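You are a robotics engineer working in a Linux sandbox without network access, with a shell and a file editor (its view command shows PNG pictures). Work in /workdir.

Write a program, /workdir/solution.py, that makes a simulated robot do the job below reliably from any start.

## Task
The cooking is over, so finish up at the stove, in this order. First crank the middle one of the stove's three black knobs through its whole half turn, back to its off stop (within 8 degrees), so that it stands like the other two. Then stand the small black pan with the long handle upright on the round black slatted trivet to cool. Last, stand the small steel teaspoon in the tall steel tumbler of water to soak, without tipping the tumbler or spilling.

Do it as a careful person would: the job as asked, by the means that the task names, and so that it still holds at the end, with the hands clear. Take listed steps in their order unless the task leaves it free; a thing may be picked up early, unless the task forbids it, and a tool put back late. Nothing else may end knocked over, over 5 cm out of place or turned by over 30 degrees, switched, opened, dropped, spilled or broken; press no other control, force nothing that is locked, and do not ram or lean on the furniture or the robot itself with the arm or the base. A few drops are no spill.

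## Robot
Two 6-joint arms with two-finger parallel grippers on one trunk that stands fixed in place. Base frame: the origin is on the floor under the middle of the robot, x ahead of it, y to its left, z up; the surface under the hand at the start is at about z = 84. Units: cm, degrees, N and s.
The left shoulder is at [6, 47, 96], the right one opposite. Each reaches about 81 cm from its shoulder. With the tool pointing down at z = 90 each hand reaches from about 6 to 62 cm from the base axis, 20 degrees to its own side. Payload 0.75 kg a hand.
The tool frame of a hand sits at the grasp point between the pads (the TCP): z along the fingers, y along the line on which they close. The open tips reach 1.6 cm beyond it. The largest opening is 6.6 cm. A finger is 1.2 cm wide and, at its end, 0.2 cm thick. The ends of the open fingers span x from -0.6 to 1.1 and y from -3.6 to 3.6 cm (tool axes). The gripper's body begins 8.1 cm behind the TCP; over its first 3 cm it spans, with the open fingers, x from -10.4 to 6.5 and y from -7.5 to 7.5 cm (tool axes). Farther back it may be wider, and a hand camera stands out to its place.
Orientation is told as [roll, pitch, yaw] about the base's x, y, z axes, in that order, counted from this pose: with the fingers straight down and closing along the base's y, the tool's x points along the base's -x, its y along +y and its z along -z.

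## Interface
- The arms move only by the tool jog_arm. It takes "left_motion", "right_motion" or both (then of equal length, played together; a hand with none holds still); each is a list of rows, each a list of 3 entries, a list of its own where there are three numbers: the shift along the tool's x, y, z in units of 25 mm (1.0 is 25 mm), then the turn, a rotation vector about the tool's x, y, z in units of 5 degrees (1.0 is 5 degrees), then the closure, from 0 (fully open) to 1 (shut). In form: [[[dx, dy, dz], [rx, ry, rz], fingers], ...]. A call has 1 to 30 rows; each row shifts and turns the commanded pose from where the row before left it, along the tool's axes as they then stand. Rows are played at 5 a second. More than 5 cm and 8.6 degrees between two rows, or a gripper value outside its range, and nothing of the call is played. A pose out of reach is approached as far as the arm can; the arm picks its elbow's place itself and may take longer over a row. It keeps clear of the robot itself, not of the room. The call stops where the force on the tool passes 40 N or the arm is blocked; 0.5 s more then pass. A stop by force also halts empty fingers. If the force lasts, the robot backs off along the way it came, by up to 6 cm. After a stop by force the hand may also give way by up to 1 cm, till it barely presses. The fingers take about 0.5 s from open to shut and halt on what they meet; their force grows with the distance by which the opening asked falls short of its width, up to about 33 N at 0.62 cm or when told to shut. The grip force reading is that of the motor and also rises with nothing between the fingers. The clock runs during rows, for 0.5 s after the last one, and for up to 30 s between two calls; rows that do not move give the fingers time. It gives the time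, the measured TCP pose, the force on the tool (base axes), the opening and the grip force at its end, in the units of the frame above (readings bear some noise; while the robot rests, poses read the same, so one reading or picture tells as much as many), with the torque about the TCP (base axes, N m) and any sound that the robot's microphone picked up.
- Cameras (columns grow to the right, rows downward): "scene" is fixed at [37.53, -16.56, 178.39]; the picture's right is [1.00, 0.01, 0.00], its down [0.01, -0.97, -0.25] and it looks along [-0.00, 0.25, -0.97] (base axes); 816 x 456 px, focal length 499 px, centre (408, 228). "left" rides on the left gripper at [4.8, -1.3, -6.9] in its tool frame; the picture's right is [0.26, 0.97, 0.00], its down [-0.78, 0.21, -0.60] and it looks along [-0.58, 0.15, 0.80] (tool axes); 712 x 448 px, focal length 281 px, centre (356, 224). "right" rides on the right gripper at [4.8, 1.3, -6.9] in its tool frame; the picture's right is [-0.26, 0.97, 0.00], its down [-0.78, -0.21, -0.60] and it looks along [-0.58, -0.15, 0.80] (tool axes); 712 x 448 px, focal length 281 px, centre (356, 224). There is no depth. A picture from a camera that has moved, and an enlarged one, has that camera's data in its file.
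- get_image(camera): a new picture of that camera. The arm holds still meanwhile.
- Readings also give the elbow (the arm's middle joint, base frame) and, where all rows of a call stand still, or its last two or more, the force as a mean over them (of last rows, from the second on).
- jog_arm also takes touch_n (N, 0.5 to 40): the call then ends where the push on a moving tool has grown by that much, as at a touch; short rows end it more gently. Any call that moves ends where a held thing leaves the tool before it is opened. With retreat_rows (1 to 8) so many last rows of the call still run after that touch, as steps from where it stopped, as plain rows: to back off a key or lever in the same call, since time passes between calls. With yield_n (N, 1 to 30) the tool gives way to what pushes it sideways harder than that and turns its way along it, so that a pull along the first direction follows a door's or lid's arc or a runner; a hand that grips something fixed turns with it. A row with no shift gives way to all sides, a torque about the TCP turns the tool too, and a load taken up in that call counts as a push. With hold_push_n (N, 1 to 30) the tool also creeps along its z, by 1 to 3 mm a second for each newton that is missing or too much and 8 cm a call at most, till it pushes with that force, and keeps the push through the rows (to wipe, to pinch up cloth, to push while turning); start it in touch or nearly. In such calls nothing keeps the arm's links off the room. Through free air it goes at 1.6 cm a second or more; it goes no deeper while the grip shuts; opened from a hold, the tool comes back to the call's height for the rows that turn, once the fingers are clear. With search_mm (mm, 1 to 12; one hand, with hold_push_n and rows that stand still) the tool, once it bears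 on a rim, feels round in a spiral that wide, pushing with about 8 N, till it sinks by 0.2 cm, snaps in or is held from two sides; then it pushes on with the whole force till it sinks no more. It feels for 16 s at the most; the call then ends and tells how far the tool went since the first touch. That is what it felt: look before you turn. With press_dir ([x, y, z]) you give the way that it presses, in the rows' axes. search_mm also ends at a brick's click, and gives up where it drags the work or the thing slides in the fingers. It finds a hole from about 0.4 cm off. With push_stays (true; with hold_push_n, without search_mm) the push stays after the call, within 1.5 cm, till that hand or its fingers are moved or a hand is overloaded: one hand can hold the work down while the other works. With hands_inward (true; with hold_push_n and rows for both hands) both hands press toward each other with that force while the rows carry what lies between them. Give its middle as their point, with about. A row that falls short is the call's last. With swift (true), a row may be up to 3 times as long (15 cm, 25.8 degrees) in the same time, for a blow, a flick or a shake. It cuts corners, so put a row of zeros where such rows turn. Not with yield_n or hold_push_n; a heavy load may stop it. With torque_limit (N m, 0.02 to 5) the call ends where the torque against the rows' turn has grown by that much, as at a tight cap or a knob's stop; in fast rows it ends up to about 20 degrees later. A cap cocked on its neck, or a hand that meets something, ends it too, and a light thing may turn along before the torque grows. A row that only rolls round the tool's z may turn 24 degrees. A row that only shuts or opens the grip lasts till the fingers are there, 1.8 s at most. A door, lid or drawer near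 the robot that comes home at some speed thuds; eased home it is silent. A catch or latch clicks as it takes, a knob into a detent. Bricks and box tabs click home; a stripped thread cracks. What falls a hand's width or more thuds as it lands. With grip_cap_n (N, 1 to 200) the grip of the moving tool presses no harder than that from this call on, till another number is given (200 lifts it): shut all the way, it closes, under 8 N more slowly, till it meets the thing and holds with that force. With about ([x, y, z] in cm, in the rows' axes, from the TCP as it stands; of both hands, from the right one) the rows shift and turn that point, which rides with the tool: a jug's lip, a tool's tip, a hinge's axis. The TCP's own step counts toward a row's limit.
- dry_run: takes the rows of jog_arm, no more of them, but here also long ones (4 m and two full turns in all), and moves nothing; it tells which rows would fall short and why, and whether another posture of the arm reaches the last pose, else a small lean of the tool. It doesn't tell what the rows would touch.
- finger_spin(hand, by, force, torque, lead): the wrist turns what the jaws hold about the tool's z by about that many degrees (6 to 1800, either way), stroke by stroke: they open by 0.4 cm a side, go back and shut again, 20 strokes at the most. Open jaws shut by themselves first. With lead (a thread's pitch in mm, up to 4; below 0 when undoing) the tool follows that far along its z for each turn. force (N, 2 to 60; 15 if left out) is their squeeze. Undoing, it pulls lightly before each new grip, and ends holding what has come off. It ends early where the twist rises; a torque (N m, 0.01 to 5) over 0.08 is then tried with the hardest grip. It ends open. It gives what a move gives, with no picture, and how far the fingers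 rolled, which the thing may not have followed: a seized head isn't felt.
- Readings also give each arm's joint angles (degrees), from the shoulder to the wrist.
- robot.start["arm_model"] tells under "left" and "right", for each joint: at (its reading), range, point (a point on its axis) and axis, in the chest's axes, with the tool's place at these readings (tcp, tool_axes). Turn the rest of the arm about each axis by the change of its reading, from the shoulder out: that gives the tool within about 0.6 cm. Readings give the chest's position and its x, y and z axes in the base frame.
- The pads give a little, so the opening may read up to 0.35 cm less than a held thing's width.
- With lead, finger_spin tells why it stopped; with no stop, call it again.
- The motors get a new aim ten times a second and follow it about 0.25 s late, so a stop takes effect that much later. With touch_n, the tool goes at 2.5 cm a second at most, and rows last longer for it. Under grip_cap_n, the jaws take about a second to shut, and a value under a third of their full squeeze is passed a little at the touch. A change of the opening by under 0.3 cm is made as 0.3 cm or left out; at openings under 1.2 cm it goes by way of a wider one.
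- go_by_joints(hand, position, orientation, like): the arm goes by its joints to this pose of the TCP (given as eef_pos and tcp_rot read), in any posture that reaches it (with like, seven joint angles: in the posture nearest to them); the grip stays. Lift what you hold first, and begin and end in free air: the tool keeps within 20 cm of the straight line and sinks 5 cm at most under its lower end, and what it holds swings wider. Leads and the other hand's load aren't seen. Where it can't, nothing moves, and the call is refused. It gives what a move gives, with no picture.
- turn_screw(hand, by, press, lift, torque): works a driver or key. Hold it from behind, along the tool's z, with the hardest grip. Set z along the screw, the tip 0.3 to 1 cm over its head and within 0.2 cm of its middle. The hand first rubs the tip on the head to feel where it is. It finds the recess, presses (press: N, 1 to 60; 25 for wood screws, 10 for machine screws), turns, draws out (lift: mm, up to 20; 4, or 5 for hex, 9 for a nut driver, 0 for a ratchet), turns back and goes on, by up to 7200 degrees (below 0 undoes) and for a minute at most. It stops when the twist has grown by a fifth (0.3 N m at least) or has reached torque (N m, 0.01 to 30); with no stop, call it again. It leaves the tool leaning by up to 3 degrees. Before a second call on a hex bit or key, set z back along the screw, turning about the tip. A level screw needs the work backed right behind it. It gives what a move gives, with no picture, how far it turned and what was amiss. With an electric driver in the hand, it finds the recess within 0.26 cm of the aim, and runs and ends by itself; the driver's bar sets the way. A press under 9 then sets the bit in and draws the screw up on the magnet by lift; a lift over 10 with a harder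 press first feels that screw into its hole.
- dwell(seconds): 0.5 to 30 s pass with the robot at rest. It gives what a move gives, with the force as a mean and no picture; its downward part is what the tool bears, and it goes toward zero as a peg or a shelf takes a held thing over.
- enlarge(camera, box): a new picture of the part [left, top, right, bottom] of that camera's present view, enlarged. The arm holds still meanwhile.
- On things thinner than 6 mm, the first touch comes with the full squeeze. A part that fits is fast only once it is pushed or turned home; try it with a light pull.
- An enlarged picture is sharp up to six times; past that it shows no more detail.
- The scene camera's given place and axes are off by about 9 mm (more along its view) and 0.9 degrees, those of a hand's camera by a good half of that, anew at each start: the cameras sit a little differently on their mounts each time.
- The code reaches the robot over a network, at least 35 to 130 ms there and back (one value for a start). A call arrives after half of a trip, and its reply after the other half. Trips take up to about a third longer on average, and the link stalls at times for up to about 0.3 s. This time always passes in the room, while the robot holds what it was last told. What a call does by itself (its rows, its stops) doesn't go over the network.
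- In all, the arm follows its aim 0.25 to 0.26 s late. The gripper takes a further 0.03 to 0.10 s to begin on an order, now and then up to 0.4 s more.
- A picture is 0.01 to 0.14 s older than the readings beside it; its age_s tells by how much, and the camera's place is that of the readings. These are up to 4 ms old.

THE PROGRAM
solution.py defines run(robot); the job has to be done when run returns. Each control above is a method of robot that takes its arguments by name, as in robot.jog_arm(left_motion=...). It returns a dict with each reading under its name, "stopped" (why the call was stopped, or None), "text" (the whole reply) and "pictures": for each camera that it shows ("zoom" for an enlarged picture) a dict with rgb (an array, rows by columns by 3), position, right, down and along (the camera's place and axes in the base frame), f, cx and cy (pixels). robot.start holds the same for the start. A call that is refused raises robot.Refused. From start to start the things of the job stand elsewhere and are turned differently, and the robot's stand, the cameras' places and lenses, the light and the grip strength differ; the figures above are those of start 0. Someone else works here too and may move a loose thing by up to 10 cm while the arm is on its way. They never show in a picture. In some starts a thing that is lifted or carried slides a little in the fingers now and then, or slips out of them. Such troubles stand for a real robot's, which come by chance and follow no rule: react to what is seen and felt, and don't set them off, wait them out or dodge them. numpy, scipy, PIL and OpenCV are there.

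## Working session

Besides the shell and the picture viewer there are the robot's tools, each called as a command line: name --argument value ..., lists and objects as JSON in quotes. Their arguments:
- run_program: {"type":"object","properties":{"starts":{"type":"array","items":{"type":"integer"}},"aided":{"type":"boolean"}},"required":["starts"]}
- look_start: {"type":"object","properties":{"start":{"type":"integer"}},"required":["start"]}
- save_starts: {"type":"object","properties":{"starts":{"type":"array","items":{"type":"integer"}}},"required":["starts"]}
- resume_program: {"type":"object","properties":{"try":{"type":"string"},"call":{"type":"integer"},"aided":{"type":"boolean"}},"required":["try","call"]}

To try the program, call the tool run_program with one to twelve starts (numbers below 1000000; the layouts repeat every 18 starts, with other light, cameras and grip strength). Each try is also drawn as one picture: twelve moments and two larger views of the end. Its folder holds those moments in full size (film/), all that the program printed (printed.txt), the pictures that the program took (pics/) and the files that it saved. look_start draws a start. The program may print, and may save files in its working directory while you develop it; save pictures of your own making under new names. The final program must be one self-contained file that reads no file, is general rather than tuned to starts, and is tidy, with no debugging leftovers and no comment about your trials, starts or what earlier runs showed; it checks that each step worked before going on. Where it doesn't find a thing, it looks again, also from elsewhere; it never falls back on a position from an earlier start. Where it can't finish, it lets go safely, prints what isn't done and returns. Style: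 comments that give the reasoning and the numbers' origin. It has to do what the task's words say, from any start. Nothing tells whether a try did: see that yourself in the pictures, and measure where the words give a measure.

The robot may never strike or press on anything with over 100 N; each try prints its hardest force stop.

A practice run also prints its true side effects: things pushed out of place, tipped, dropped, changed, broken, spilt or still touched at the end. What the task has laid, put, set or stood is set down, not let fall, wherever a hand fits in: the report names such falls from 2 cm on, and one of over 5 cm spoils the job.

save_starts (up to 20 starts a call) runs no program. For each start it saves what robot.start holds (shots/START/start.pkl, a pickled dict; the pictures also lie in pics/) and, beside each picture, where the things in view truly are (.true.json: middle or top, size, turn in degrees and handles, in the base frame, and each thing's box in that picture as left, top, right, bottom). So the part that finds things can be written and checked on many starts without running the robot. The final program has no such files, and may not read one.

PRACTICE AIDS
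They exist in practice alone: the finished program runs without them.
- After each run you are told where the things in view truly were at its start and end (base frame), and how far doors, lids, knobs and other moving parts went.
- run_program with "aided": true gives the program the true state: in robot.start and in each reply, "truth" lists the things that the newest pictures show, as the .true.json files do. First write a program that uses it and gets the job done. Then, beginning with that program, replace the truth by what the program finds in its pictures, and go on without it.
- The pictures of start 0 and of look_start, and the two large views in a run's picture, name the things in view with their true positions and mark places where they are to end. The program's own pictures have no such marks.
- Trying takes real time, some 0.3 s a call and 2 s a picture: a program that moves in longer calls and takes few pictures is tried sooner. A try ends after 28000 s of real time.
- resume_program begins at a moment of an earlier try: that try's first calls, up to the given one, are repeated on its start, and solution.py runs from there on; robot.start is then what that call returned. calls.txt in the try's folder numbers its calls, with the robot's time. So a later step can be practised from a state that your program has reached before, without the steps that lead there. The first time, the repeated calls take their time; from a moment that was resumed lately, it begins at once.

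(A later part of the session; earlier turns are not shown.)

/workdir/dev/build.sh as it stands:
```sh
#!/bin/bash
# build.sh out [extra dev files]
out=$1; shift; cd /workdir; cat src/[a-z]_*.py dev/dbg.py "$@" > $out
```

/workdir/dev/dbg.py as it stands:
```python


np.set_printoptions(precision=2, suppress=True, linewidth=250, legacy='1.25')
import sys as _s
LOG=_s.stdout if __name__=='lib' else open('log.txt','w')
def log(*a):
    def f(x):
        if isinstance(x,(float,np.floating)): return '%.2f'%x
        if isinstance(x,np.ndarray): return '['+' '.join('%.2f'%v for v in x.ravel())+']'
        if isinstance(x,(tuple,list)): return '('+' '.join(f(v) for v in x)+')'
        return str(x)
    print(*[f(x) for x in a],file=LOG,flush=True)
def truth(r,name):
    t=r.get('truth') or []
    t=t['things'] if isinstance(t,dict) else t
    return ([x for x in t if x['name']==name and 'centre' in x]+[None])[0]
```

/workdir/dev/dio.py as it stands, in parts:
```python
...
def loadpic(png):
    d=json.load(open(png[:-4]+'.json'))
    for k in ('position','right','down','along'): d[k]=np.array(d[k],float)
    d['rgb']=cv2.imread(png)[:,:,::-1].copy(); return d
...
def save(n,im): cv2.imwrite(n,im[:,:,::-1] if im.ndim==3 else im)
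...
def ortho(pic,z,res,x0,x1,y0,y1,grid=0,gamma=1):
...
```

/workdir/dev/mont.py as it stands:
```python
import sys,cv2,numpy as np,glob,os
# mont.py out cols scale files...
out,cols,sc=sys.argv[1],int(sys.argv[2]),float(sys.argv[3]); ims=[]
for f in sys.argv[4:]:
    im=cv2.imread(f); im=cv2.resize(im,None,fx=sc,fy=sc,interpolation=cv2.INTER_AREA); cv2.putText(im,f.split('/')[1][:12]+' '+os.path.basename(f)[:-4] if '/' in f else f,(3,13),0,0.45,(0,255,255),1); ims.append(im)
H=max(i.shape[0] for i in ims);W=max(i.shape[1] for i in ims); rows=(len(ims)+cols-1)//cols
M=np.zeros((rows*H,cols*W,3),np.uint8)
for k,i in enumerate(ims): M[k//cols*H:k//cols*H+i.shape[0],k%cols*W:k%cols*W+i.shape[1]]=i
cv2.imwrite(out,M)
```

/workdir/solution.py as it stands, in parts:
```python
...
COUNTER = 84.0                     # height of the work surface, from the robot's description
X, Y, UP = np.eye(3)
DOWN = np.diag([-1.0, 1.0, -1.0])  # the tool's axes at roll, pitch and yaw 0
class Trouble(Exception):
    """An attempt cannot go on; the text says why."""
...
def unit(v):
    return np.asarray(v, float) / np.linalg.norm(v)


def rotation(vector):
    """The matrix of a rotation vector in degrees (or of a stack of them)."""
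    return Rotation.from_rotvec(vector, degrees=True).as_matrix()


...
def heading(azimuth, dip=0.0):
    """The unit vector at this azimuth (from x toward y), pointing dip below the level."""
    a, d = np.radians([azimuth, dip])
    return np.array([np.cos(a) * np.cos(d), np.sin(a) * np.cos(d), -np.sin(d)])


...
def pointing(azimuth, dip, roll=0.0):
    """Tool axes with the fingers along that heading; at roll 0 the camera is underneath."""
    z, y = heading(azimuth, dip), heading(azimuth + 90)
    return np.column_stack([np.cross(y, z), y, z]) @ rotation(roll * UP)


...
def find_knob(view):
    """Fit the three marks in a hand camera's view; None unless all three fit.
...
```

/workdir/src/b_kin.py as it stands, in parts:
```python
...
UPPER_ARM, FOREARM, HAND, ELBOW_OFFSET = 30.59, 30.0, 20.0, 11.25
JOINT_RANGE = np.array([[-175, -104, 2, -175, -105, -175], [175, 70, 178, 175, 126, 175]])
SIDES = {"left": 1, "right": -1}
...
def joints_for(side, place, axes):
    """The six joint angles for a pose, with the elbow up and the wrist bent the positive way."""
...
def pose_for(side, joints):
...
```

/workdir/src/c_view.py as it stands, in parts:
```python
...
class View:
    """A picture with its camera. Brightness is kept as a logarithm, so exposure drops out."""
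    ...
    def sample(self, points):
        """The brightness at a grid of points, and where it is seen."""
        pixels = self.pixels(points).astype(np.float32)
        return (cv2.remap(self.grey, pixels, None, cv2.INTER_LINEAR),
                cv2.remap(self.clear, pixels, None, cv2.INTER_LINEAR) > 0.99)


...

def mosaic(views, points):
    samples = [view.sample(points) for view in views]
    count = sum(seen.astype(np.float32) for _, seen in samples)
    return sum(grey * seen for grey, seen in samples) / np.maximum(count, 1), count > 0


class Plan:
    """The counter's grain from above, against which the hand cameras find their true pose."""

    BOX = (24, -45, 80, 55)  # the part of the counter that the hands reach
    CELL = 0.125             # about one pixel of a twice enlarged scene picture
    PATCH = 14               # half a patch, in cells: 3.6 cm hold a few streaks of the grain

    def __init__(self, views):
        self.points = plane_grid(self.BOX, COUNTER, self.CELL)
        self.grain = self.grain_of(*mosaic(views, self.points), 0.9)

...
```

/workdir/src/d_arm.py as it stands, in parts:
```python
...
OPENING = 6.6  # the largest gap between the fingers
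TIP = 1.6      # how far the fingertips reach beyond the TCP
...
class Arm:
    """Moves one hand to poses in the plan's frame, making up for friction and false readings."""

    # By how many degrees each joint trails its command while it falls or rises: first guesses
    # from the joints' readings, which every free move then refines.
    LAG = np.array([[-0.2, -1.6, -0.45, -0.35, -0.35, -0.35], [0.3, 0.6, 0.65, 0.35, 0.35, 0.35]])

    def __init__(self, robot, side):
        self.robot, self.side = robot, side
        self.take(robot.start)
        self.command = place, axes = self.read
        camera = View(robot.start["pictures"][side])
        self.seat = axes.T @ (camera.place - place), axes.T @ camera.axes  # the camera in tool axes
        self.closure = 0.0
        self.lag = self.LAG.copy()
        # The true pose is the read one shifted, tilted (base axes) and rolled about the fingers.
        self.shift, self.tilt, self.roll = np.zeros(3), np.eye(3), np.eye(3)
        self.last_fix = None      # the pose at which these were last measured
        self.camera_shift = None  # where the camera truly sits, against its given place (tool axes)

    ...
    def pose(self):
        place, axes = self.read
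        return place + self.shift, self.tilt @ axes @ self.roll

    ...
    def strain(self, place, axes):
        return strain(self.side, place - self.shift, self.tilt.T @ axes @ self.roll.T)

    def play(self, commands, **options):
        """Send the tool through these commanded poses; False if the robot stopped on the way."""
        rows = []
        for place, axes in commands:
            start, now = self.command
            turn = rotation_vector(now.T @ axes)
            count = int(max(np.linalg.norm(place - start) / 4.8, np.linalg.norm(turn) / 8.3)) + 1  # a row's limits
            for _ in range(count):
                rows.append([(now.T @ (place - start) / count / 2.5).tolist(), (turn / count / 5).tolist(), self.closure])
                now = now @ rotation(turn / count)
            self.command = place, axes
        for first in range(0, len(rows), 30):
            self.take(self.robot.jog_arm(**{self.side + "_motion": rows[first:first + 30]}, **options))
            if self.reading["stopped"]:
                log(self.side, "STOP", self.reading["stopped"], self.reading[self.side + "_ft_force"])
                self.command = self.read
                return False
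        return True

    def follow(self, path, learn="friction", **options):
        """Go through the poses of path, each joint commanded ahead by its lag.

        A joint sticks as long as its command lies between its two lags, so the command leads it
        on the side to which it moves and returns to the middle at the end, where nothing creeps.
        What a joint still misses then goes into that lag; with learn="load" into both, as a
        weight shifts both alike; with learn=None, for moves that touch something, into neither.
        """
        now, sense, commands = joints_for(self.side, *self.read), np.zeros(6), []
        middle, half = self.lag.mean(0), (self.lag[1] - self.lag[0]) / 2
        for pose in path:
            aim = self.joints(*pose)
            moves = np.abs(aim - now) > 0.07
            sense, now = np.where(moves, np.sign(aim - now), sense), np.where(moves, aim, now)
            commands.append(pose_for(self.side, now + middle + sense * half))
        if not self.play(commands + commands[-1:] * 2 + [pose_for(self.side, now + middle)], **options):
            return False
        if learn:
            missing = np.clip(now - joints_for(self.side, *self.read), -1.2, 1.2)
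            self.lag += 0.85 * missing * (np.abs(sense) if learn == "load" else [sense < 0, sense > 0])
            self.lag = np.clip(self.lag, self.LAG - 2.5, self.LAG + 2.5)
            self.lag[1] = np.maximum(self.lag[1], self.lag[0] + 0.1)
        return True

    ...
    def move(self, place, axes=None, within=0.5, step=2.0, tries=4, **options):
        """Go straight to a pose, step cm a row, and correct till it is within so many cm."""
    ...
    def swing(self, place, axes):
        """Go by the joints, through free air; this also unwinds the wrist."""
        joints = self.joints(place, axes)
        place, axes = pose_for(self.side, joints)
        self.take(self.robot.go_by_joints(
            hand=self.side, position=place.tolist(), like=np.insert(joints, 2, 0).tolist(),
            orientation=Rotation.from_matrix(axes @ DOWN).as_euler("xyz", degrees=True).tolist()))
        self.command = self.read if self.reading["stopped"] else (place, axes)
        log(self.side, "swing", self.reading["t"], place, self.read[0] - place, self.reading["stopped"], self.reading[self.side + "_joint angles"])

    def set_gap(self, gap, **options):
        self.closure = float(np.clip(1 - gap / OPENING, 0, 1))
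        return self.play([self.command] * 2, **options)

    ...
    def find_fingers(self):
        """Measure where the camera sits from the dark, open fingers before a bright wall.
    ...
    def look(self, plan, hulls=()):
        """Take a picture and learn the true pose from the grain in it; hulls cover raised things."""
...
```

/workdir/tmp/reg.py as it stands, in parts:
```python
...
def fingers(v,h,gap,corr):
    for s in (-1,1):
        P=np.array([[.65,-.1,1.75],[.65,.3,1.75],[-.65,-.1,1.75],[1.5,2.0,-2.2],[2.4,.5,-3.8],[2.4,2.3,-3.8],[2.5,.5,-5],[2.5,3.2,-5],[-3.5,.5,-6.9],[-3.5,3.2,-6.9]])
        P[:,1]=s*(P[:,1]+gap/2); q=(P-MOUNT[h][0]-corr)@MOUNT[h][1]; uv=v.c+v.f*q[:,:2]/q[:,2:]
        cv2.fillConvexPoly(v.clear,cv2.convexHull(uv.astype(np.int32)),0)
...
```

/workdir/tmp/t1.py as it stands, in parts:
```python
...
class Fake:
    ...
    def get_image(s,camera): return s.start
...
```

```bash
cd /workdir && cut -c1-230 runs/011_start2/log.txt
```

```text
right swing 1.50 [16.00 -20.00 108.00] [0.22 0.32 -0.71] None (69.60 -11.70 0.00 100.40 -0.10 93.00 69.30)
left swing 2.80 [16.00 20.00 108.00] [0.31 -0.40 -0.76] None (69.50 -11.70 0.00 100.50 -0.20 92.50 69.50)
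left swing 5.30 [50.00 20.00 106.00] [-0.12 -0.06 -0.07] None (40.90 2.70 0.00 106.10 -60.60 28.50 73.40)
left fingers [-1.13 0.33 0.87] [1.08]
left  move [54.00 15.00 100.00] miss [-0.18 -0.03 -1.17] [-0.39 1.30 0.53] lag [-0.20 0.18 -1.60 -0.16 -0.69 0.65] F (-3.10 2.80 -2.30)
left  move [54.00 15.00 100.00] miss [0.10 -0.05 -0.80] [-0.48 0.60 -0.06] lag [-0.24 0.18 -2.42 -0.16 -0.51 0.65] F (8.80 -6.50 0.40)
left  move [54.00 15.00 100.00] miss [-0.12 -0.16 -0.53] [0.23 0.60 0.19] lag [-0.24 0.18 -2.75 -0.16 -0.51 0.53] F (1.00 -2.50 -2.50)
left  move [54.00 15.00 100.00] miss [0.05 0.13 -0.08] [-0.08 -0.00 -0.32] lag [-0.13 0.18 -2.74 -0.16 -0.67 0.53] F (4.10 -5.50 1.10)
left look 12.90 fix ([1.33 -0.09 0.03] [-0.72 -0.05 0.36]) shift [1.33 -0.09 0.03] tilt [-0.14 -0.16 -0.14] roll -0.77 (160 0.39 80)
knob 58 8 ((2.29 [71.53 17.34 88.92 0.90 0.55 179.38]) (15.33 [75.81 19.33 89.66 -2.18 -0.24 6.62]))
left  move [64.03 17.34 93.42] miss [-0.05 0.19 -0.17] [0.16 0.32 -0.42] lag [0.08 0.18 -2.74 -0.04 -1.01 0.53] F (-0.20 1.10 -1.50)
left look 17.30 fix ([-0.13 -0.19 -0.09] [0.24 -0.01 -0.43]) shift [1.20 -0.28 -0.06] tilt [-0.24 -0.10 -0.35] roll -0.36 (83 0.16 18)
knob 35 145 ((2.00 [71.44 17.33 88.95 0.74 0.30 179.83]) (9.41 [71.62 16.73 89.72 6.33 1.20 183.10]))
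inspect 17.30 NOW 180.00 gap 6.60 0.00 F (-0.20 1.10 -1.50) T (-0.03 -0.06 -0.15) q (33.40 33.20 0.00 84.30 -70.40 20.80 81.80) None
left  move [67.43 17.39 89.23] miss [-0.11 -0.10 -0.33] [-0.03 0.34 0.12] lag [-0.05 0.18 -2.74 -0.26 -1.02 0.53] F (-0.50 -1.40 -2.30)
left  move [67.43 17.39 89.23] miss [-0.04 -0.11 -0.16] [0.12 -0.06 -0.08] lag [-0.12 0.18 -2.89 -0.26 -1.02 0.53] F (7.10 -4.80 -2.70)
left look 23.10 fix ([0.07 -0.08 -0.03] [-0.14 0.29 -0.35]) shift [1.27 -0.36 -0.09] tilt [-0.35 0.18 -0.71] roll -0.39 (68 0.25 23)
left  move [69.43 17.41 89.23] miss [-0.06 -0.13 -0.13] [0.06 0.11 -0.61] lag [-0.24 0.18 -2.89 -0.38 -0.97 0.53] F (11.30 -6.20 -4.30)
left  move [69.43 17.41 89.23] miss [-0.08 -0.01 -0.21] [-0.06 0.40 -0.13] lag [-0.29 0.18 -2.97 -0.38 -0.97 0.53] F (-1.30 0.60 -2.20)
left  move [69.43 17.41 89.23] miss [-0.01 0.06 -0.07] [-0.21 0.10 -0.32] lag [-0.29 0.18 -3.00 -0.38 -0.97 0.53] F (2.30 1.20 -0.70)
left  move [72.52 17.45 89.23] miss [-0.07 0.16 0.08] [-0.13 0.10 -0.28] lag [-0.22 0.18 -3.00 -0.08 -1.37 0.53] F (-3.30 1.20 1.80)
left  move [72.52 17.45 89.23] miss [0.12 0.03 -0.07] [0.01 -0.01 0.00] lag [-0.22 0.26 -3.00 -0.30 -1.06 0.53] F (5.30 -3.50 -1.40)
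in 31.90 NOW 180.00 gap 6.60 0.00 F (5.30 -3.50 -1.40) T (-0.03 0.01 0.11) q (28.50 50.80 0.00 62.30 -70.00 17.10 76.80) None
gripped 33.90 NOW 180.00 gap 4.37 13.40 F (0.00 1.10 0.20) T (-0.22 0.02 -0.45) q (28.40 50.80 0.00 62.40 -69.80 17.10 76.70) None
phase 40 36.50 NOW 140.60 gap 4.66 15.40 F (-20.30 10.80 3.90) T (-0.09 -0.70 0.39) q (28.40 50.10 0.00 63.50 -69.90 17.60 37.60) None
   off [-0.16 0.43 -0.17] [-0.07 0.80 -1.37]
left STOP stopped in row 4 (left hand): the force on the tool passed its limit at 40 N (the readings are from after the stop); the commanded pose is now the measured one (-4.40 2.20 2.90)
phase 75 37.80 NOW 129.70 gap 4.79 15.70 F (-4.40 2.20 2.90) T (0.20 -0.11 -0.23) q (28.40 50.30 0.00 63.20 -70.70 17.80 28.60) None
   off [-0.03 0.44 -0.12] [-0.29 0.93 -22.04]
open 39.40 NOW 130.00 gap 5.78 0.00 F (3.30 -2.50 0.40) T (0.04 0.05 0.20) q (28.40 50.30 0.00 63.10 -71.70 17.90 29.80) None
left  move [66.93 17.38 89.23] miss [-0.01 -0.06 1.55] [-1.02 -0.76 -1.54] lag [-0.22 0.25 -1.98 -0.30 -1.06 0.16] F (-6.70 3.90 -2.40)
left  move [66.93 17.38 89.23] miss [0.26 -0.15 2.00] [-1.54 -0.85 -2.52] lag [-0.22 0.25 -1.98 0.72 -0.77 0.16] F (-6.50 4.60 3.30)
left  move [66.93 17.38 89.23] miss [0.07 -0.07 0.50] [-0.65 -0.49 -1.24] lag [-0.22 0.25 -1.98 1.04 -0.77 0.04] F (5.10 -3.30 -2.00)
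left  move [66.93 17.38 89.23] miss [0.03 -0.04 0.37] [-0.19 -0.36 -0.62] lag [-0.22 0.25 -1.98 1.34 -0.84 0.04] F (2.10 -0.40 -2.50)
out 46.50 NOW 130.00 gap 5.78 0.00 F (2.10 -0.40 -2.50) T (0.04 0.00 -0.19) q (31.70 41.00 0.00 80.90 -97.60 18.80 36.80) None
left  move [63.94 17.33 93.45] miss [0.02 -0.07 0.78] [0.32 -0.78 -1.07] lag [-0.22 0.25 -1.38 1.34 -0.84 -0.04] F (4.20 -3.70 0.10)
left  move [63.94 17.33 93.45] miss [-0.02 -0.04 0.00] [0.13 0.11 -0.07] lag [-0.22 0.25 -1.38 1.37 -0.82 -0.04] F (0.30 -0.50 -1.10)
left look 53.00 fix None shift [1.27 -0.36 -0.09] tilt [-0.35 0.18 -0.71] roll -0.39 (77 0.12 11)
knob 31 97 ((1.91 [71.49 17.15 88.89 0.79 0.24 136.02]) (21.78 [71.63 16.82 89.46 5.15 -1.95 161.85]))
inspect 53.00 NOW 130.00 gap 6.58 0.00 F (0.30 -0.50 -1.10) T (-0.08 0.02 -0.06) q (33.70 33.00 0.00 84.30 -71.50 21.80 83.10) None
left  move [67.47 17.21 89.17] miss [0.07 0.01 -0.21] [0.06 0.13 -0.47] lag [-0.14 0.25 -1.38 1.12 -0.71 -0.04] F (-3.30 1.60 -2.00)
left look 59.50 fix ([0.10 -0.22 0.05] [-0.52 -0.30 0.21]) shift [1.37 -0.57 -0.04] tilt [-0.44 -0.21 -0.74] roll -0.90 (27 0.23 8)
left  move [69.47 17.24 89.17] miss [0.02 0.04 -0.06] [0.00 -0.04 -0.45] lag [-0.11 0.25 -1.38 1.07 -0.74 -0.04] F (2.40 -0.70 -0.90)
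left  move [71.97 17.27 89.17] miss [-0.07 -0.09 -0.05] [-0.07 0.31 -0.08] lag [-0.14 0.25 -1.38 1.09 -0.74 -0.04] F (-2.70 1.30 -1.40)
in 63.10 NOW 130.00 gap 4.10 0.00 F (-2.70 1.30 -1.40) T (0.00 -0.05 -0.08) q (28.80 49.30 0.00 64.90 -71.20 16.90 130.60) None
gripped 64.90 NOW 130.80 gap 2.12 16.80 F (-5.50 4.10 0.70) T (-0.14 -0.47 -0.45) q (28.80 49.40 0.00 65.00 -71.60 17.10 130.60) None
phase -17 67.10 NOW 106.70 gap 1.70 16.50 F (-8.70 4.80 2.20) T (-0.36 0.25 -0.14) q (28.90 49.40 0.00 65.00 -72.30 17.30 99.50) None
   off [-0.05 0.06 -0.20] [-0.19 0.15 -1.11]
phase 12 69.30 NOW 75.20 gap 2.12 17.80 F (-5.90 2.00 0.10) T (0.01 -0.44 0.71) q (28.70 49.50 0.00 64.90 -71.80 17.40 66.60) None
   off [0.03 0.18 -0.13] [-0.25 0.32 -1.20]
phase 42 71.50 NOW 46.50 gap 2.40 17.80 F (-18.70 7.50 7.20) T (-0.06 -0.75 0.92) q (28.80 49.20 0.00 65.40 -72.30 18.00 39.20) None
   off [-0.09 0.34 -0.17] [-0.36 0.88 -1.67]
left STOP stopped in row 3 (left hand): the force on the tool passed its limit at 42 N (the readings are from after the stop); the commanded pose is now the measured one (-4.80 0.40 2.60)
phase 71 72.50 NOW 39.70 gap 2.45 15.90 F (-4.80 0.40 2.60) T (0.04 -0.42 0.22) q (28.90 49.10 0.00 65.30 -71.40 18.40 32.00) None
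   off [-0.13 0.37 -0.15] [-0.04 1.34 -21.05]
left STOP stopped in row 5 (left hand): the force on the tool passed its limit at 57 N (the readings are from after the stop); the commanded pose is now the measured one (-8.70 1.60 3.60)
phase 100 74.10 NOW 22.80 gap 2.52 17.70 F (-8.70 1.60 3.60) T (-0.15 -0.69 -0.26) q (28.90 49.00 0.00 65.40 -71.60 18.80 14.10) None
   off [-0.17 0.52 -0.11] [0.41 1.65 -28.93]
open 75.80 NOW 23.20 gap 3.42 0.10 F (-11.50 4.60 1.70) T (-0.18 -0.26 -0.18) q (29.20 49.10 0.00 65.60 -70.60 19.20 14.30) None
left  move [66.97 17.20 89.17] miss [0.14 0.00 -0.04] [-0.39 0.27 0.91] lag [-0.14 0.22 -1.65 1.09 -0.74 0.17] F (4.50 -2.60 -3.20)
out 78.50 NOW 23.20 gap 3.50 0.20 F (4.50 -2.60 -3.20) T (0.03 -0.02 0.16) q (31.70 41.60 0.00 80.50 -97.10 19.30 12.20) None
left  move [63.99 17.15 93.39] miss [-0.06 0.00 0.24] [0.15 -0.19 -0.20] lag [-0.14 0.23 -1.35 1.09 -0.74 -0.03] F (-2.50 2.50 -1.70)
left look 84.50 fix None shift [1.37 -0.57 -0.04] tilt [-0.44 -0.21 -0.74] roll -0.90 (75 0.12 11)
knob 39 223 ((4.07 [71.69 17.22 88.96 -1.20 -0.94 21.20]) (16.95 [73.19 17.27 89.42 6.00 0.36 27.37]))
inspect 84.50 NOW 23.20 gap 6.60 0.00 F (-2.50 2.50 -1.70) T (-0.17 0.01 -0.23) q (33.70 32.70 0.00 84.50 -71.00 21.70 82.20) None
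```

```bash
cd /workdir && cut -c1-200 runs/011_start0/log.txt | tail -n +12; python3 dev/mont.py tmp/m.png 4 0.6 $(ls runs/011_start2/pics/*_left.png | tail -n +4) $(ls runs/011_start0/pics/*_left.png | tail -n +5)
```

```text
left look 17.60 fix ([-0.36 -0.12 0.07] [0.15 0.36 -0.25]) shift [-1.13 -3.29 -0.01] tilt [-0.69 -2.03 -0.50] roll 3.38 (149 0.40 75)
knob 41 124 ((1.53 [69.85 10.27 88.78 1.47 0.11 180.04]) (10.82 [69.35 11.04 89.69 6.34 0.69 3.00]))
inspect 17.60 NOW 180.00 gap 6.59 0.00 F (5.30 -5.30 -0.20) T (0.15 0.17 0.28) q (36.80 39.20 0.00 72.60 -55.40 27.30 71.30) None
left  move [65.83 10.30 89.06] miss [0.03 -0.04 0.11] [-0.87 0.20 2.39] lag [-0.07 0.20 -2.48 -0.31 -0.24 0.17] F (-5.30 2.90 0.70)
left look 24.70 fix ([-0.11 -0.36 0.19] [0.35 0.84 -0.11]) shift [-1.24 -3.65 0.17] tilt [-0.55 -1.14 -0.49] roll 3.63 (127 0.40 62)
left  move [67.83 10.35 89.06] miss [-0.15 -0.22 -0.04] [-0.80 0.20 3.00] lag [-0.19 0.20 -2.48 -0.31 0.10 0.20] F (-4.30 1.60 1.20)
left  move [67.83 10.35 89.06] miss [-0.00 -0.09 0.07] [-0.38 0.30 2.60] lag [-0.14 0.20 -2.48 -0.31 0.10 0.47] F (3.00 -1.00 -2.20)
left STOP stopped in row 6 (left hand): the force on the tool passed its limit at 40 N (the readings are from after the stop); the commanded pose is now the measured one (-14.80 8.90 3.20)
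left  move [70.23 10.41 89.06] miss [-0.57 -0.27 -0.21] [-1.68 0.01 2.98] lag [-0.14 0.20 -2.48 -0.31 0.10 0.47] F (-14.80 8.90 3.20)
in 30.50 NOW 180.00 gap 3.40 0.00 F (-14.80 8.90 3.20) T (-0.24 -0.47 -0.16) q (31.60 55.10 0.00 53.00 -50.70 21.80 155.90) None
gripped 32.10 NOW 179.90 gap 2.48 19.20 F (-7.20 5.40 0.20) T (0.06 -0.92 0.30) q (31.50 54.90 0.00 52.90 -50.80 21.60 155.30) None
phase -54 34.80 NOW 145.90 gap 2.07 18.30 F (10.50 -8.40 -6.80) T (0.26 -0.24 -0.24) q (31.60 55.40 0.00 53.40 -57.20 20.30 127.00) None
   off [-0.21 -0.26 0.01] [0.54 -0.16 3.34]
phase -19 37.10 NOW 108.50 gap 1.78 21.10 F (6.10 -4.90 -4.70) T (-0.06 0.36 0.35) q (31.40 55.40 0.00 53.00 -54.40 20.80 86.70) None
   off [-0.22 -0.19 -0.01] [0.10 0.16 0.41]
phase 11 39.30 NOW 75.70 gap 2.22 21.30 F (8.50 -7.60 -5.50) T (-0.22 0.27 0.63) q (31.30 55.40 0.00 53.10 -54.10 20.60 54.10) None
   off [-0.17 -0.09 -0.05] [0.27 0.10 -0.49]
phase 41 41.60 NOW 44.90 gap 2.44 20.10 F (-0.10 -6.30 -0.30) T (0.15 -0.26 0.92) q (31.60 55.30 0.00 53.30 -55.60 21.70 26.10) None
   off [-0.27 0.05 -0.14] [-0.37 0.77 0.63]
left STOP stopped in row 5 (left hand): the force on the tool passed its limit at 53 N (the readings are from after the stop); the commanded pose is now the measured one (-11.30 3.00 4.80)
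phase 70 43.10 NOW 30.90 gap 2.55 19.50 F (-11.30 3.00 4.80) T (-0.19 -0.85 -0.15) q (31.40 55.10 0.00 53.30 -53.50 22.00 9.50) None
   off [-0.35 0.20 -0.10] [0.53 1.16 -10.72]
left STOP stopped in row 6 (left hand): the force on the tool passed its limit at 76 N (the readings are from after the stop); the commanded pose is now the measured one (-8.20 3.90 5.40)
phase 100 44.70 NOW 13.20 gap 2.44 20.20 F (-8.20 3.90 5.40) T (-0.13 -0.63 -0.53) q (31.60 54.90 0.00 53.60 -56.00 22.70 -7.80) None
   off [-0.35 0.34 0.01] [0.46 1.71 -17.37]
open 46.00 NOW 13.20 gap 3.37 0.10 F (-14.30 5.00 4.90) T (-0.14 -0.31 0.33) q (31.80 54.90 0.00 53.90 -55.60 22.90 -6.00) None
left  move [65.33 10.28 89.06] miss [0.19 -0.20 1.16] [-1.68 -0.82 -0.63] lag [-0.14 0.31 -1.77 -0.31 0.10 0.27] F (9.50 -6.10 -5.10)
left  move [65.33 10.28 89.06] miss [0.11 -0.13 1.06] [-1.36 -0.39 -0.64] lag [-0.14 0.32 -1.77 0.40 -0.11 0.27] F (8.70 -6.40 -1.60)
left  move [65.33 10.28 89.06] miss [0.04 -0.02 0.61] [-0.75 -0.20 -0.43] lag [-0.14 0.32 -1.77 0.89 -0.37 0.27] F (2.80 -3.00 -0.80)
left  move [65.33 10.28 89.06] miss [0.04 0.07 -0.17] [0.06 0.01 -0.57] lag [-0.14 0.32 -1.77 0.76 -0.38 0.27] F (-0.90 -0.60 -2.20)
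out 52.90 NOW 13.20 gap 3.48 0.00 F (-0.90 -0.60 -2.20) T (0.03 0.03 0.16) q (34.10 46.70 0.00 70.60 -78.80 19.70 0.70) None
left  move [62.35 10.27 93.28] miss [-0.16 0.08 0.18] [0.19 -0.12 -1.45] lag [-0.14 0.34 -1.30 0.76 -0.38 -0.28] F (-0.30 -0.20 -0.90)
left look 58.20 fix ([0.08 0.26 -0.18] [-0.33 -0.67 0.03]) shift [-1.15 -3.39 -0.01] tilt [-0.69 -1.84 -0.58] roll 3.41 (133 0.35 60)
knob 48 287 ((2.57 [69.95 10.51 88.77 -0.57 -0.32 12.20]) (11.87 [70.93 12.99 89.37 -1.67 -0.51 -4.73]))
inspect 58.20 NOW 13.20 gap 6.55 0.00 F (-0.30 -0.20 -0.90) T (0.02 0.14 0.25) q (36.50 38.30 0.00 74.60 -60.40 25.80 78.10) None
```

View /workdir/tmp/m.png

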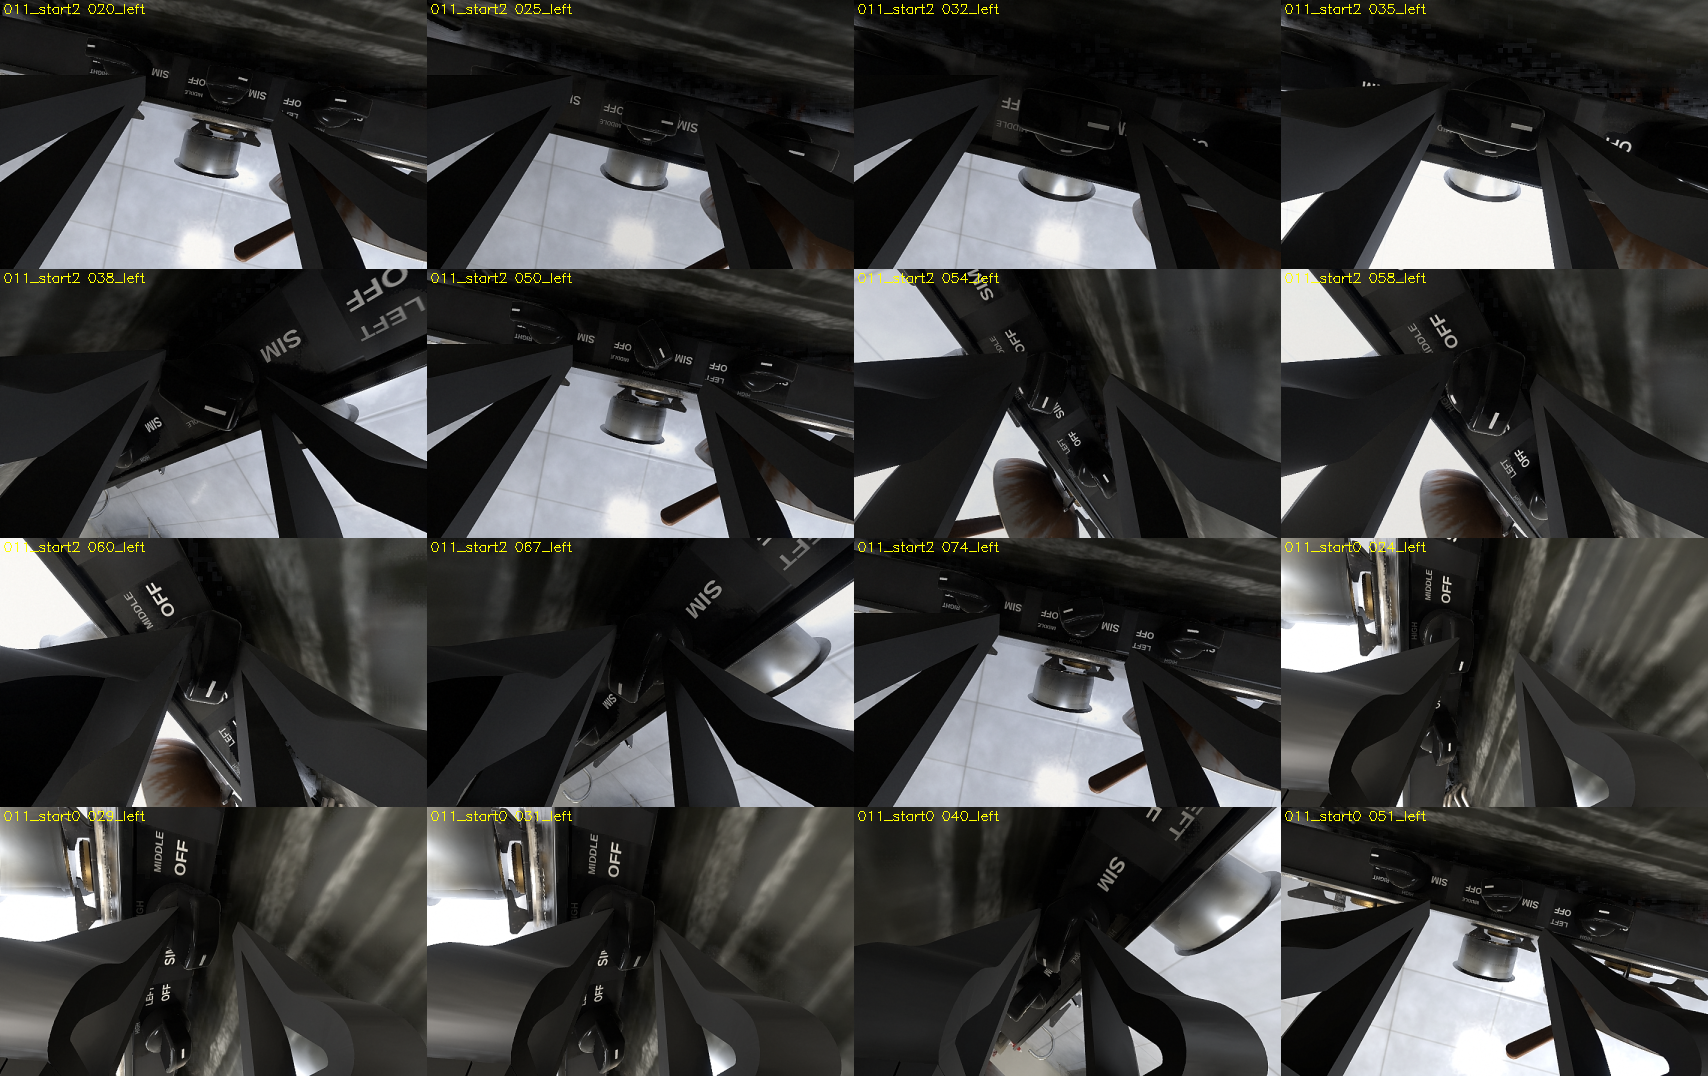

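```bash
cd /workdir
cat > tmp/t4.py <<'E'
from t1 import *
import glob
ims=[]
for r in ('011_start0','011_start2'):
    fs=sorted(glob.glob(f'runs/{r}/pics/*_zoom.png'))[:4]; sc=dio.loadpic(sorted(glob.glob(f'runs/{r}/pics/*_scene.png'))[1])
    for f,(l,t) in zip(fs,[(0,0),(0,224),(400,0),(400,224)]):
        z=dio.loadpic(f); print(z['rgb'].shape,z['f']/sc['f'],z['cx'],z['cy'],z['rgb'].mean(),sc['rgb'][t:t+232,l:l+416].mean(), z['position']-sc['position'],z['along']-sc['along'])
    v=[dio.loadpic(f) for f in fs]
    ims.append(np.max([dio.ortho(t,84.8,.07,28,66,-28,42,gamma=.7) for t in v],0))
dio.save('tmp/m.png',np.hstack(ims))
E
python3 tmp/t4.py
```

```text
(456, 816, 3) 1.9613303947104788 800.3 447.2 83.68469068914115 84.93174251215738 [0. 0. 0.] [0. 0. 0.]
(456, 816, 3) 1.9613303947104788 800.3 8.8 72.7139394134847 72.98819490495137 [0. 0. 0.] [0. 0. 0.]
(456, 816, 3) 1.9613303947104788 15.7 447.2 59.591815015479874 58.441962312113176 [0. 0. 0.] [0. 0. 0.]
(456, 816, 3) 1.9613303947104788 15.7 8.8 53.85089690115812 40.792391965075154 [0. 0. 0.] [0. 0. 0.]
(456, 816, 3) 1.9616858237547892 800.3 447.2 83.23767253611972 78.87269631410257 [0. 0. 0.] [0. 0. 0.]
(456, 816, 3) 1.9616858237547892 800.3 8.8 84.2495449203073 80.88597272877985 [0. 0. 0.] [0. 0. 0.]
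(456, 816, 3) 1.9616858237547892 15.7 447.2 100.39778265107212 102.38737151856763 [0. 0. 0.] [0. 0. 0.]
(456, 816, 3) 1.9616858237547892 15.7 8.8 88.46687861913772 90.68433631741821 [0. 0. 0.] [0. 0. 0.]
```

View /workdir/tmp/m.png

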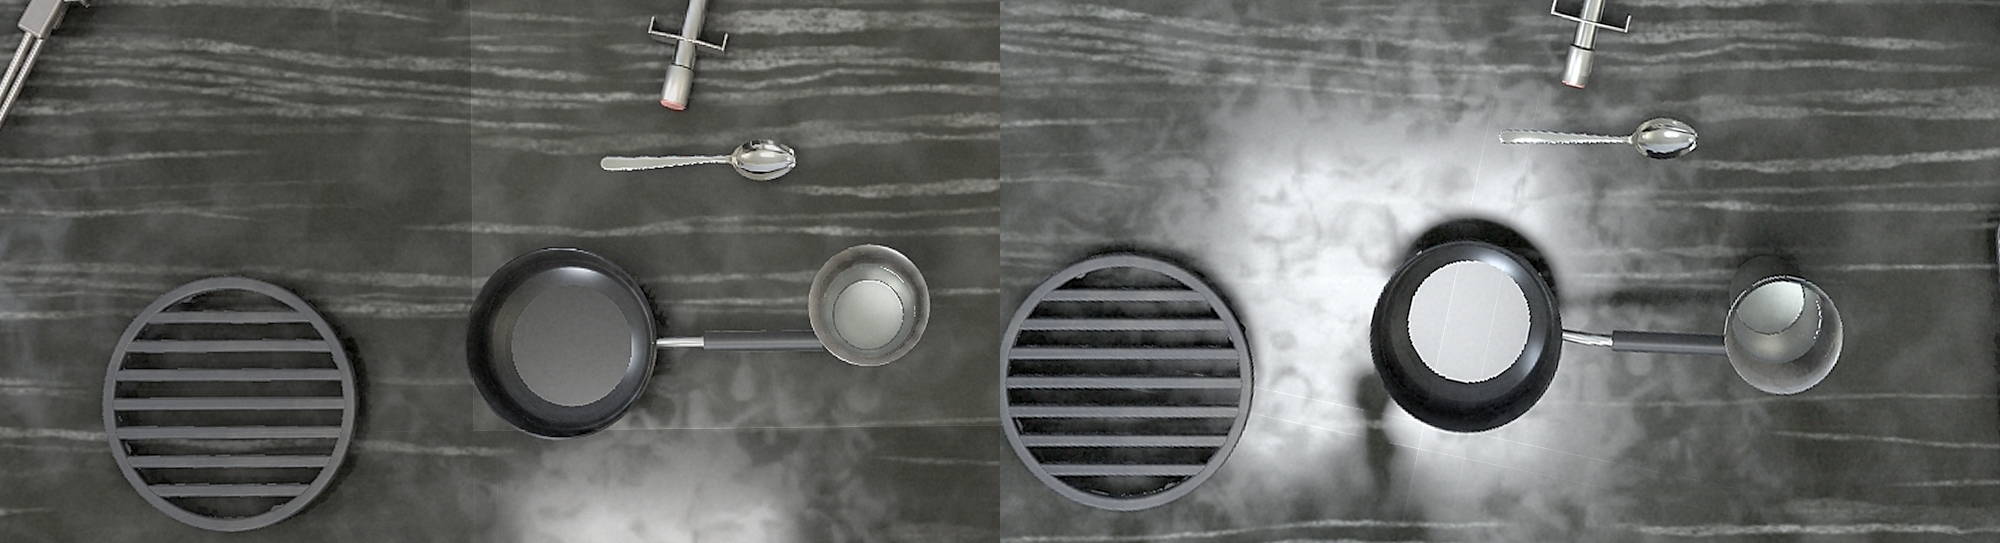

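```bash
cd /workdir && python3 - <<'E'
s=open('src/c_view.py').read()
a=s.index('def mosaic'); b=s.index('class Plan')
s=s[:a]+'''def scene_view(robot):
    """The scene camera's picture at twice its size, put together from its enlarged quarters."""
    plain = robot.get_image(camera="scene")["pictures"]["scene"]
    height, width = (size // 2 for size in plain["rgb"].shape[:2])
    whole = np.zeros((4 * height, 4 * width, 3), np.float32)
    for top, left in itertools.product((0, height), (0, width)):
        part = robot.enlarge(camera="scene", box=[left, top, left + width, top + height])["pictures"]["zoom"]["rgb"]
        gain = np.median(plain["rgb"][top:top + height, left:left + width]) / max(np.median(part), 1)  # each has its own exposure
        whole[2 * top:2 * (top + height), 2 * left:2 * (left + width)] = np.where(part > 240, part, part * gain)
    return View({**plain, "rgb": whole, "f": 2 * plain["f"], "cx": 2 * plain["cx"], "cy": 2 * plain["cy"]})


'''+s[b:]
s=s.replace('def __init__(self, views):','def __init__(self, view):').replace('*mosaic(views, self.points)','*view.sample(self.points)')
open('src/c_view.py','w').write(s)
s=open('src/b_kin.py').read()
s=s.replace('[[-175, -104, 2, -175, -105, -175], [175, 70, 178, 175, 126, 175]]','[[-175, -104, 2, -170, -105, -165], [175, 70, 178, 170, 126, 165]]')
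open('src/b_kin.py','w').write(s)
s=open('src/d_arm.py').read()
s=s.replace('[[-0.2, -1.6, -0.45, -0.35, -0.35, -0.35], [0.3, 0.6, 0.65, 0.35, 0.35, 0.35]]','[[-0.2, -2.4, -0.7, -0.35, -0.35, -0.35], [0.2, -0.15, 0.25, 0.35, 0.35, 0.35]]')
s=s.replace('''        self.command = place, axes = self.read
''','''        place, axes = self.read
''').replace('''        self.lag = self.LAG.copy()
''','''        self.lag = self.LAG.copy()
        self.command = self.holding_command()
''')
s=s.replace('''    def play(self''','''    def holding_command(self):
        """After a stop the robot holds the tool where it is, which takes a command amid the lags."""
        return pose_for(self.side, joints_for(self.side, *self.read) + self.lag.mean(0))

    def play(self''')
s=s.replace('''                self.command = self.read
''','''                self.command = self.holding_command()
''').replace('self.command = self.read if','self.command = self.holding_command() if')
s=s.replace('''            self.lag += 0.85''','''            lagrec(self.side, now, sense, middle + sense * half, now - joints_for(self.side, *self.read), learn, self.closure)
            self.lag += 0.85''')
open('src/d_arm.py','w').write(s)
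open('dev/dbg.py','a').write('''def lagrec(side,*a):
    if __name__!='lib':
        import json; print(json.dumps([side]+[x.tolist() if isinstance(x,np.ndarray) else x for x in a]),file=open('lag.txt','a'))
''')
E
cat > src/h_knob.py <<'E'
# ---------------------------------------------------------------------------- step 1: the knob

def knob_pose(knob, slant, phase, depth):
    """The hand before the knob: fingertips depth behind the wing's front, rolled by phase.

    slant is the fingers' azimuth off the knob's axis and their dip. The hand cannot lie along
    the axis, as that is nearer to the counter than the gripper is thick; so it turns the knob
    like a universal joint, its pads kept along a line that turns about the knob's axis.
    """
    axis, z = heading(knob.azimuth), heading(knob.azimuth + slant[0], slant[1])
    y = unit(np.cross(rotation(phase * axis) @ UP, z))
    touch = knob.front + (depth - 0.7 * z @ axis) * axis  # the pads bear about 0.7 cm behind the tips
    return touch - (TIP - 0.7) * z, np.column_stack([np.cross(y, z), y, z])


def stroke_range(arm):
    """The phases between which the pads lie within some 20 degrees of flat; beyond, they bind."""
    return (-62, 36) if arm.side == "left" else (-36, 62)


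def knob_slant(arm, knob):
    """The least slant at which the arm can make a stroke, or None. At a dip of 26 the gripper's
    body, 7.5 cm thick from 8.1 cm behind the TCP on, passes 2 cm over the counter."""
    def worst_strain(slant):
        return max(arm.strain(*knob_pose(knob, slant, phase, depth))
                   for phase, depth in itertools.product(stroke_range(arm), (-2.0, 1.9)))

    slants = itertools.product(np.arange(0, -23, -2) * SIDES[arm.side], (26, 28, 30, 33))
    best = min(slants, key=lambda slant: max(worst_strain(slant), 0.5) + np.hypot(*slant) / 20)
    return best if worst_strain(best) < 1.1 else None


def inspect_knob(kitchen, arm, knob):
    """Measure the knob from close by, where all three marks show past the open fingers."""
    arm.set_gap(OPENING)
    for back, above, azimuth in ((7.5, 4.8, -8), (10.5, 7.5, -8), (9.0, 6.0, 0), (13.0, 9.0, -14)):
        place = knob.front - back * heading(knob.azimuth) + above * UP
        arm.move(place, pointing(knob.azimuth + azimuth * SIDES[arm.side], 32), within=0.8)
        seen = find_knob(arm.look(kitchen.plan))
        log("inspect TRUE", (truth(arm.reply, "middle gas knob") or {}).get("now"))
        if seen and np.linalg.norm(seen.front - knob.front) < 3:
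            return seen
    raise Trouble("the knobs' marks cannot be seen")


def knob_stroke(arm, knob, slant):
    """Take the wing by its faces or by its ends, whichever lies right, and turn it some way."""
    lowest, highest = stroke_range(arm)
    first = (-knob.left - lowest) % 90 + lowest
    by_ends = round((first + knob.left) / 90) % 2 == 0
    last = min(highest, first + knob.left + 8)  # 8 degrees over the stop take up the play; the light grip gives
    # The wing is 4.1 by 1.75 cm and stands 2.2 cm out of a round boss as wide as it is long.
    gap, width, depth = (6.3, 4.1, 1.8) if by_ends else (3.6, 1.75, 1.3)
    arm.set_gap(gap)
    arm.move(*knob_pose(knob, slant, first, -2.0), within=0.3)
    arm.move(*knob_pose(knob, slant, first, -0.3), within=0.2, step=0.8)
    if not arm.move(*knob_pose(knob, slant, first, depth), within=0.2, step=0.3, tries=2, touch_n=25):
        arm.move(arm.pose()[0] - 0.3 * heading(knob.azimuth), tries=1, step=0.3, learn=None)
    arm.set_gap(0, grip_cap_n=9)
    log("stroke", first, last, by_ends, slant, "gap", arm.gap, arm.reading["left_gripper_force"])
    if width - 0.5 < arm.gap < width + 1.1:
        phases = np.linspace(first, last, int((last - first) / 4) + 2)[1:]
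        arm.follow([knob_pose(knob, slant, phase, depth) for phase in phases], learn=None)
        log("turned", arm.gap, "F", arm.reading["left_ft_force"], "T", arm.reading["left_torque"], "TRUE", (truth(arm.reading, "middle gas knob") or {}).get("now"))
    arm.set_gap(gap)
    place, axes = arm.pose()
    arm.move(place - (depth + 2.5) * heading(knob.azimuth), axes, step=0.8, tries=1, learn=None)


def turn_knob_off(kitchen):
    # Look toward the back of the counter from points along it, with the hand of that side.
    for y, ahead in ((15, 52), (-15, 52), (35, 52), (-35, 52), (12, 57), (-12, 57)):
        arm = kitchen.ready(kitchen.arms["left" if y > 0 else "right"])
        arm.move(np.array([ahead, y, COUNTER + 16]), pointing(-10 * np.sign(y), 38), within=2)
        knob = find_knob(arm.look(kitchen.plan))
        slant = knob and knob_slant(arm, knob)
        if slant:
            break
        arm.move(arm.pose()[0] + 7 * UP, within=2)
    else:
        raise Trouble("no knob within reach is to be seen")
    for _ in range(8):  # a half turn takes three strokes
        knob = inspect_knob(kitchen, arm, knob)
        if knob.left < 4:  # half of the 8 degrees allowed, for the error of the measurement
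            return
        knob_stroke(arm, knob, slant)
    raise Trouble(f"the knob is still {knob.left:.0f} degrees from its stop")


E
cat > dev/x2.py <<'E'
class Kitchen:
    def __init__(s, robot):
        s.robot = robot; s.arms = {h: Arm(robot, h) for h in SIDES}
        for a in s.arms.values(): s.park(a)
        s.plan = Plan(scene_view(robot))
    def park(s, a): a.swing(np.array([16, 20 * SIDES[a.side], 108.]), DOWN)
    def ready(s, a):
        a.set_gap(6.6)
        a.swing(np.array([48, 20 * SIDES[a.side], 106.]), pointing(-12 * SIDES[a.side], 30)); a.find_fingers(); return a
def run(robot):
    K = Kitchen(robot); L, R = K.arms['left'], K.arms['right']
    try: turn_knob_off(K)
    except Trouble as e: print('TROUBLE', e)
    L.move(L.pose()[0] + [-6, 0, 10], within=3)
    r = robot.get_image(camera='scene'); T = lambda n: np.array(truth(r, n)['centre'])
    pan = T('small black tempering pan') + [0, 5.9, 0]; pan[2] = 84; sp = T('teaspoon'); tu = T('steel tumbler')
    o = heading(110); z = -o * np.sin(0.25) - UP * np.cos(0.25); y = unit(o - z * (o @ z)); A = np.column_stack([np.cross(y, z), y, z])
    L.swing(pan + o * 5.9 + [0, 0, 18], A); L.look(K.plan)
    L.move(pan + o * 7 + [0, 0, 9], A); L.look(K.plan); L.move(L.pose()[0] + [0, 0, 10])
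    A = rotation(12 * UP) @ rotation(-6 * Y) @ rotation(-36 * X) @ np.column_stack([np.cross(X, -UP), X, -UP])
    L.swing(sp + [-4, 10, 15], A); L.look(K.plan); L.move(sp + [0, 6, 5], A); L.look(K.plan); L.move(sp + [-4, 10, 18], A); K.park(L)
    K.ready(R); R.look(K.plan); R.swing(tu + [-12, -10, 14], pointing(40, 50)); R.look(K.plan); K.park(R)
    scene_view(robot)
E
dev/build.sh solution.py dev/x2.py
```

```text
(no output)
```

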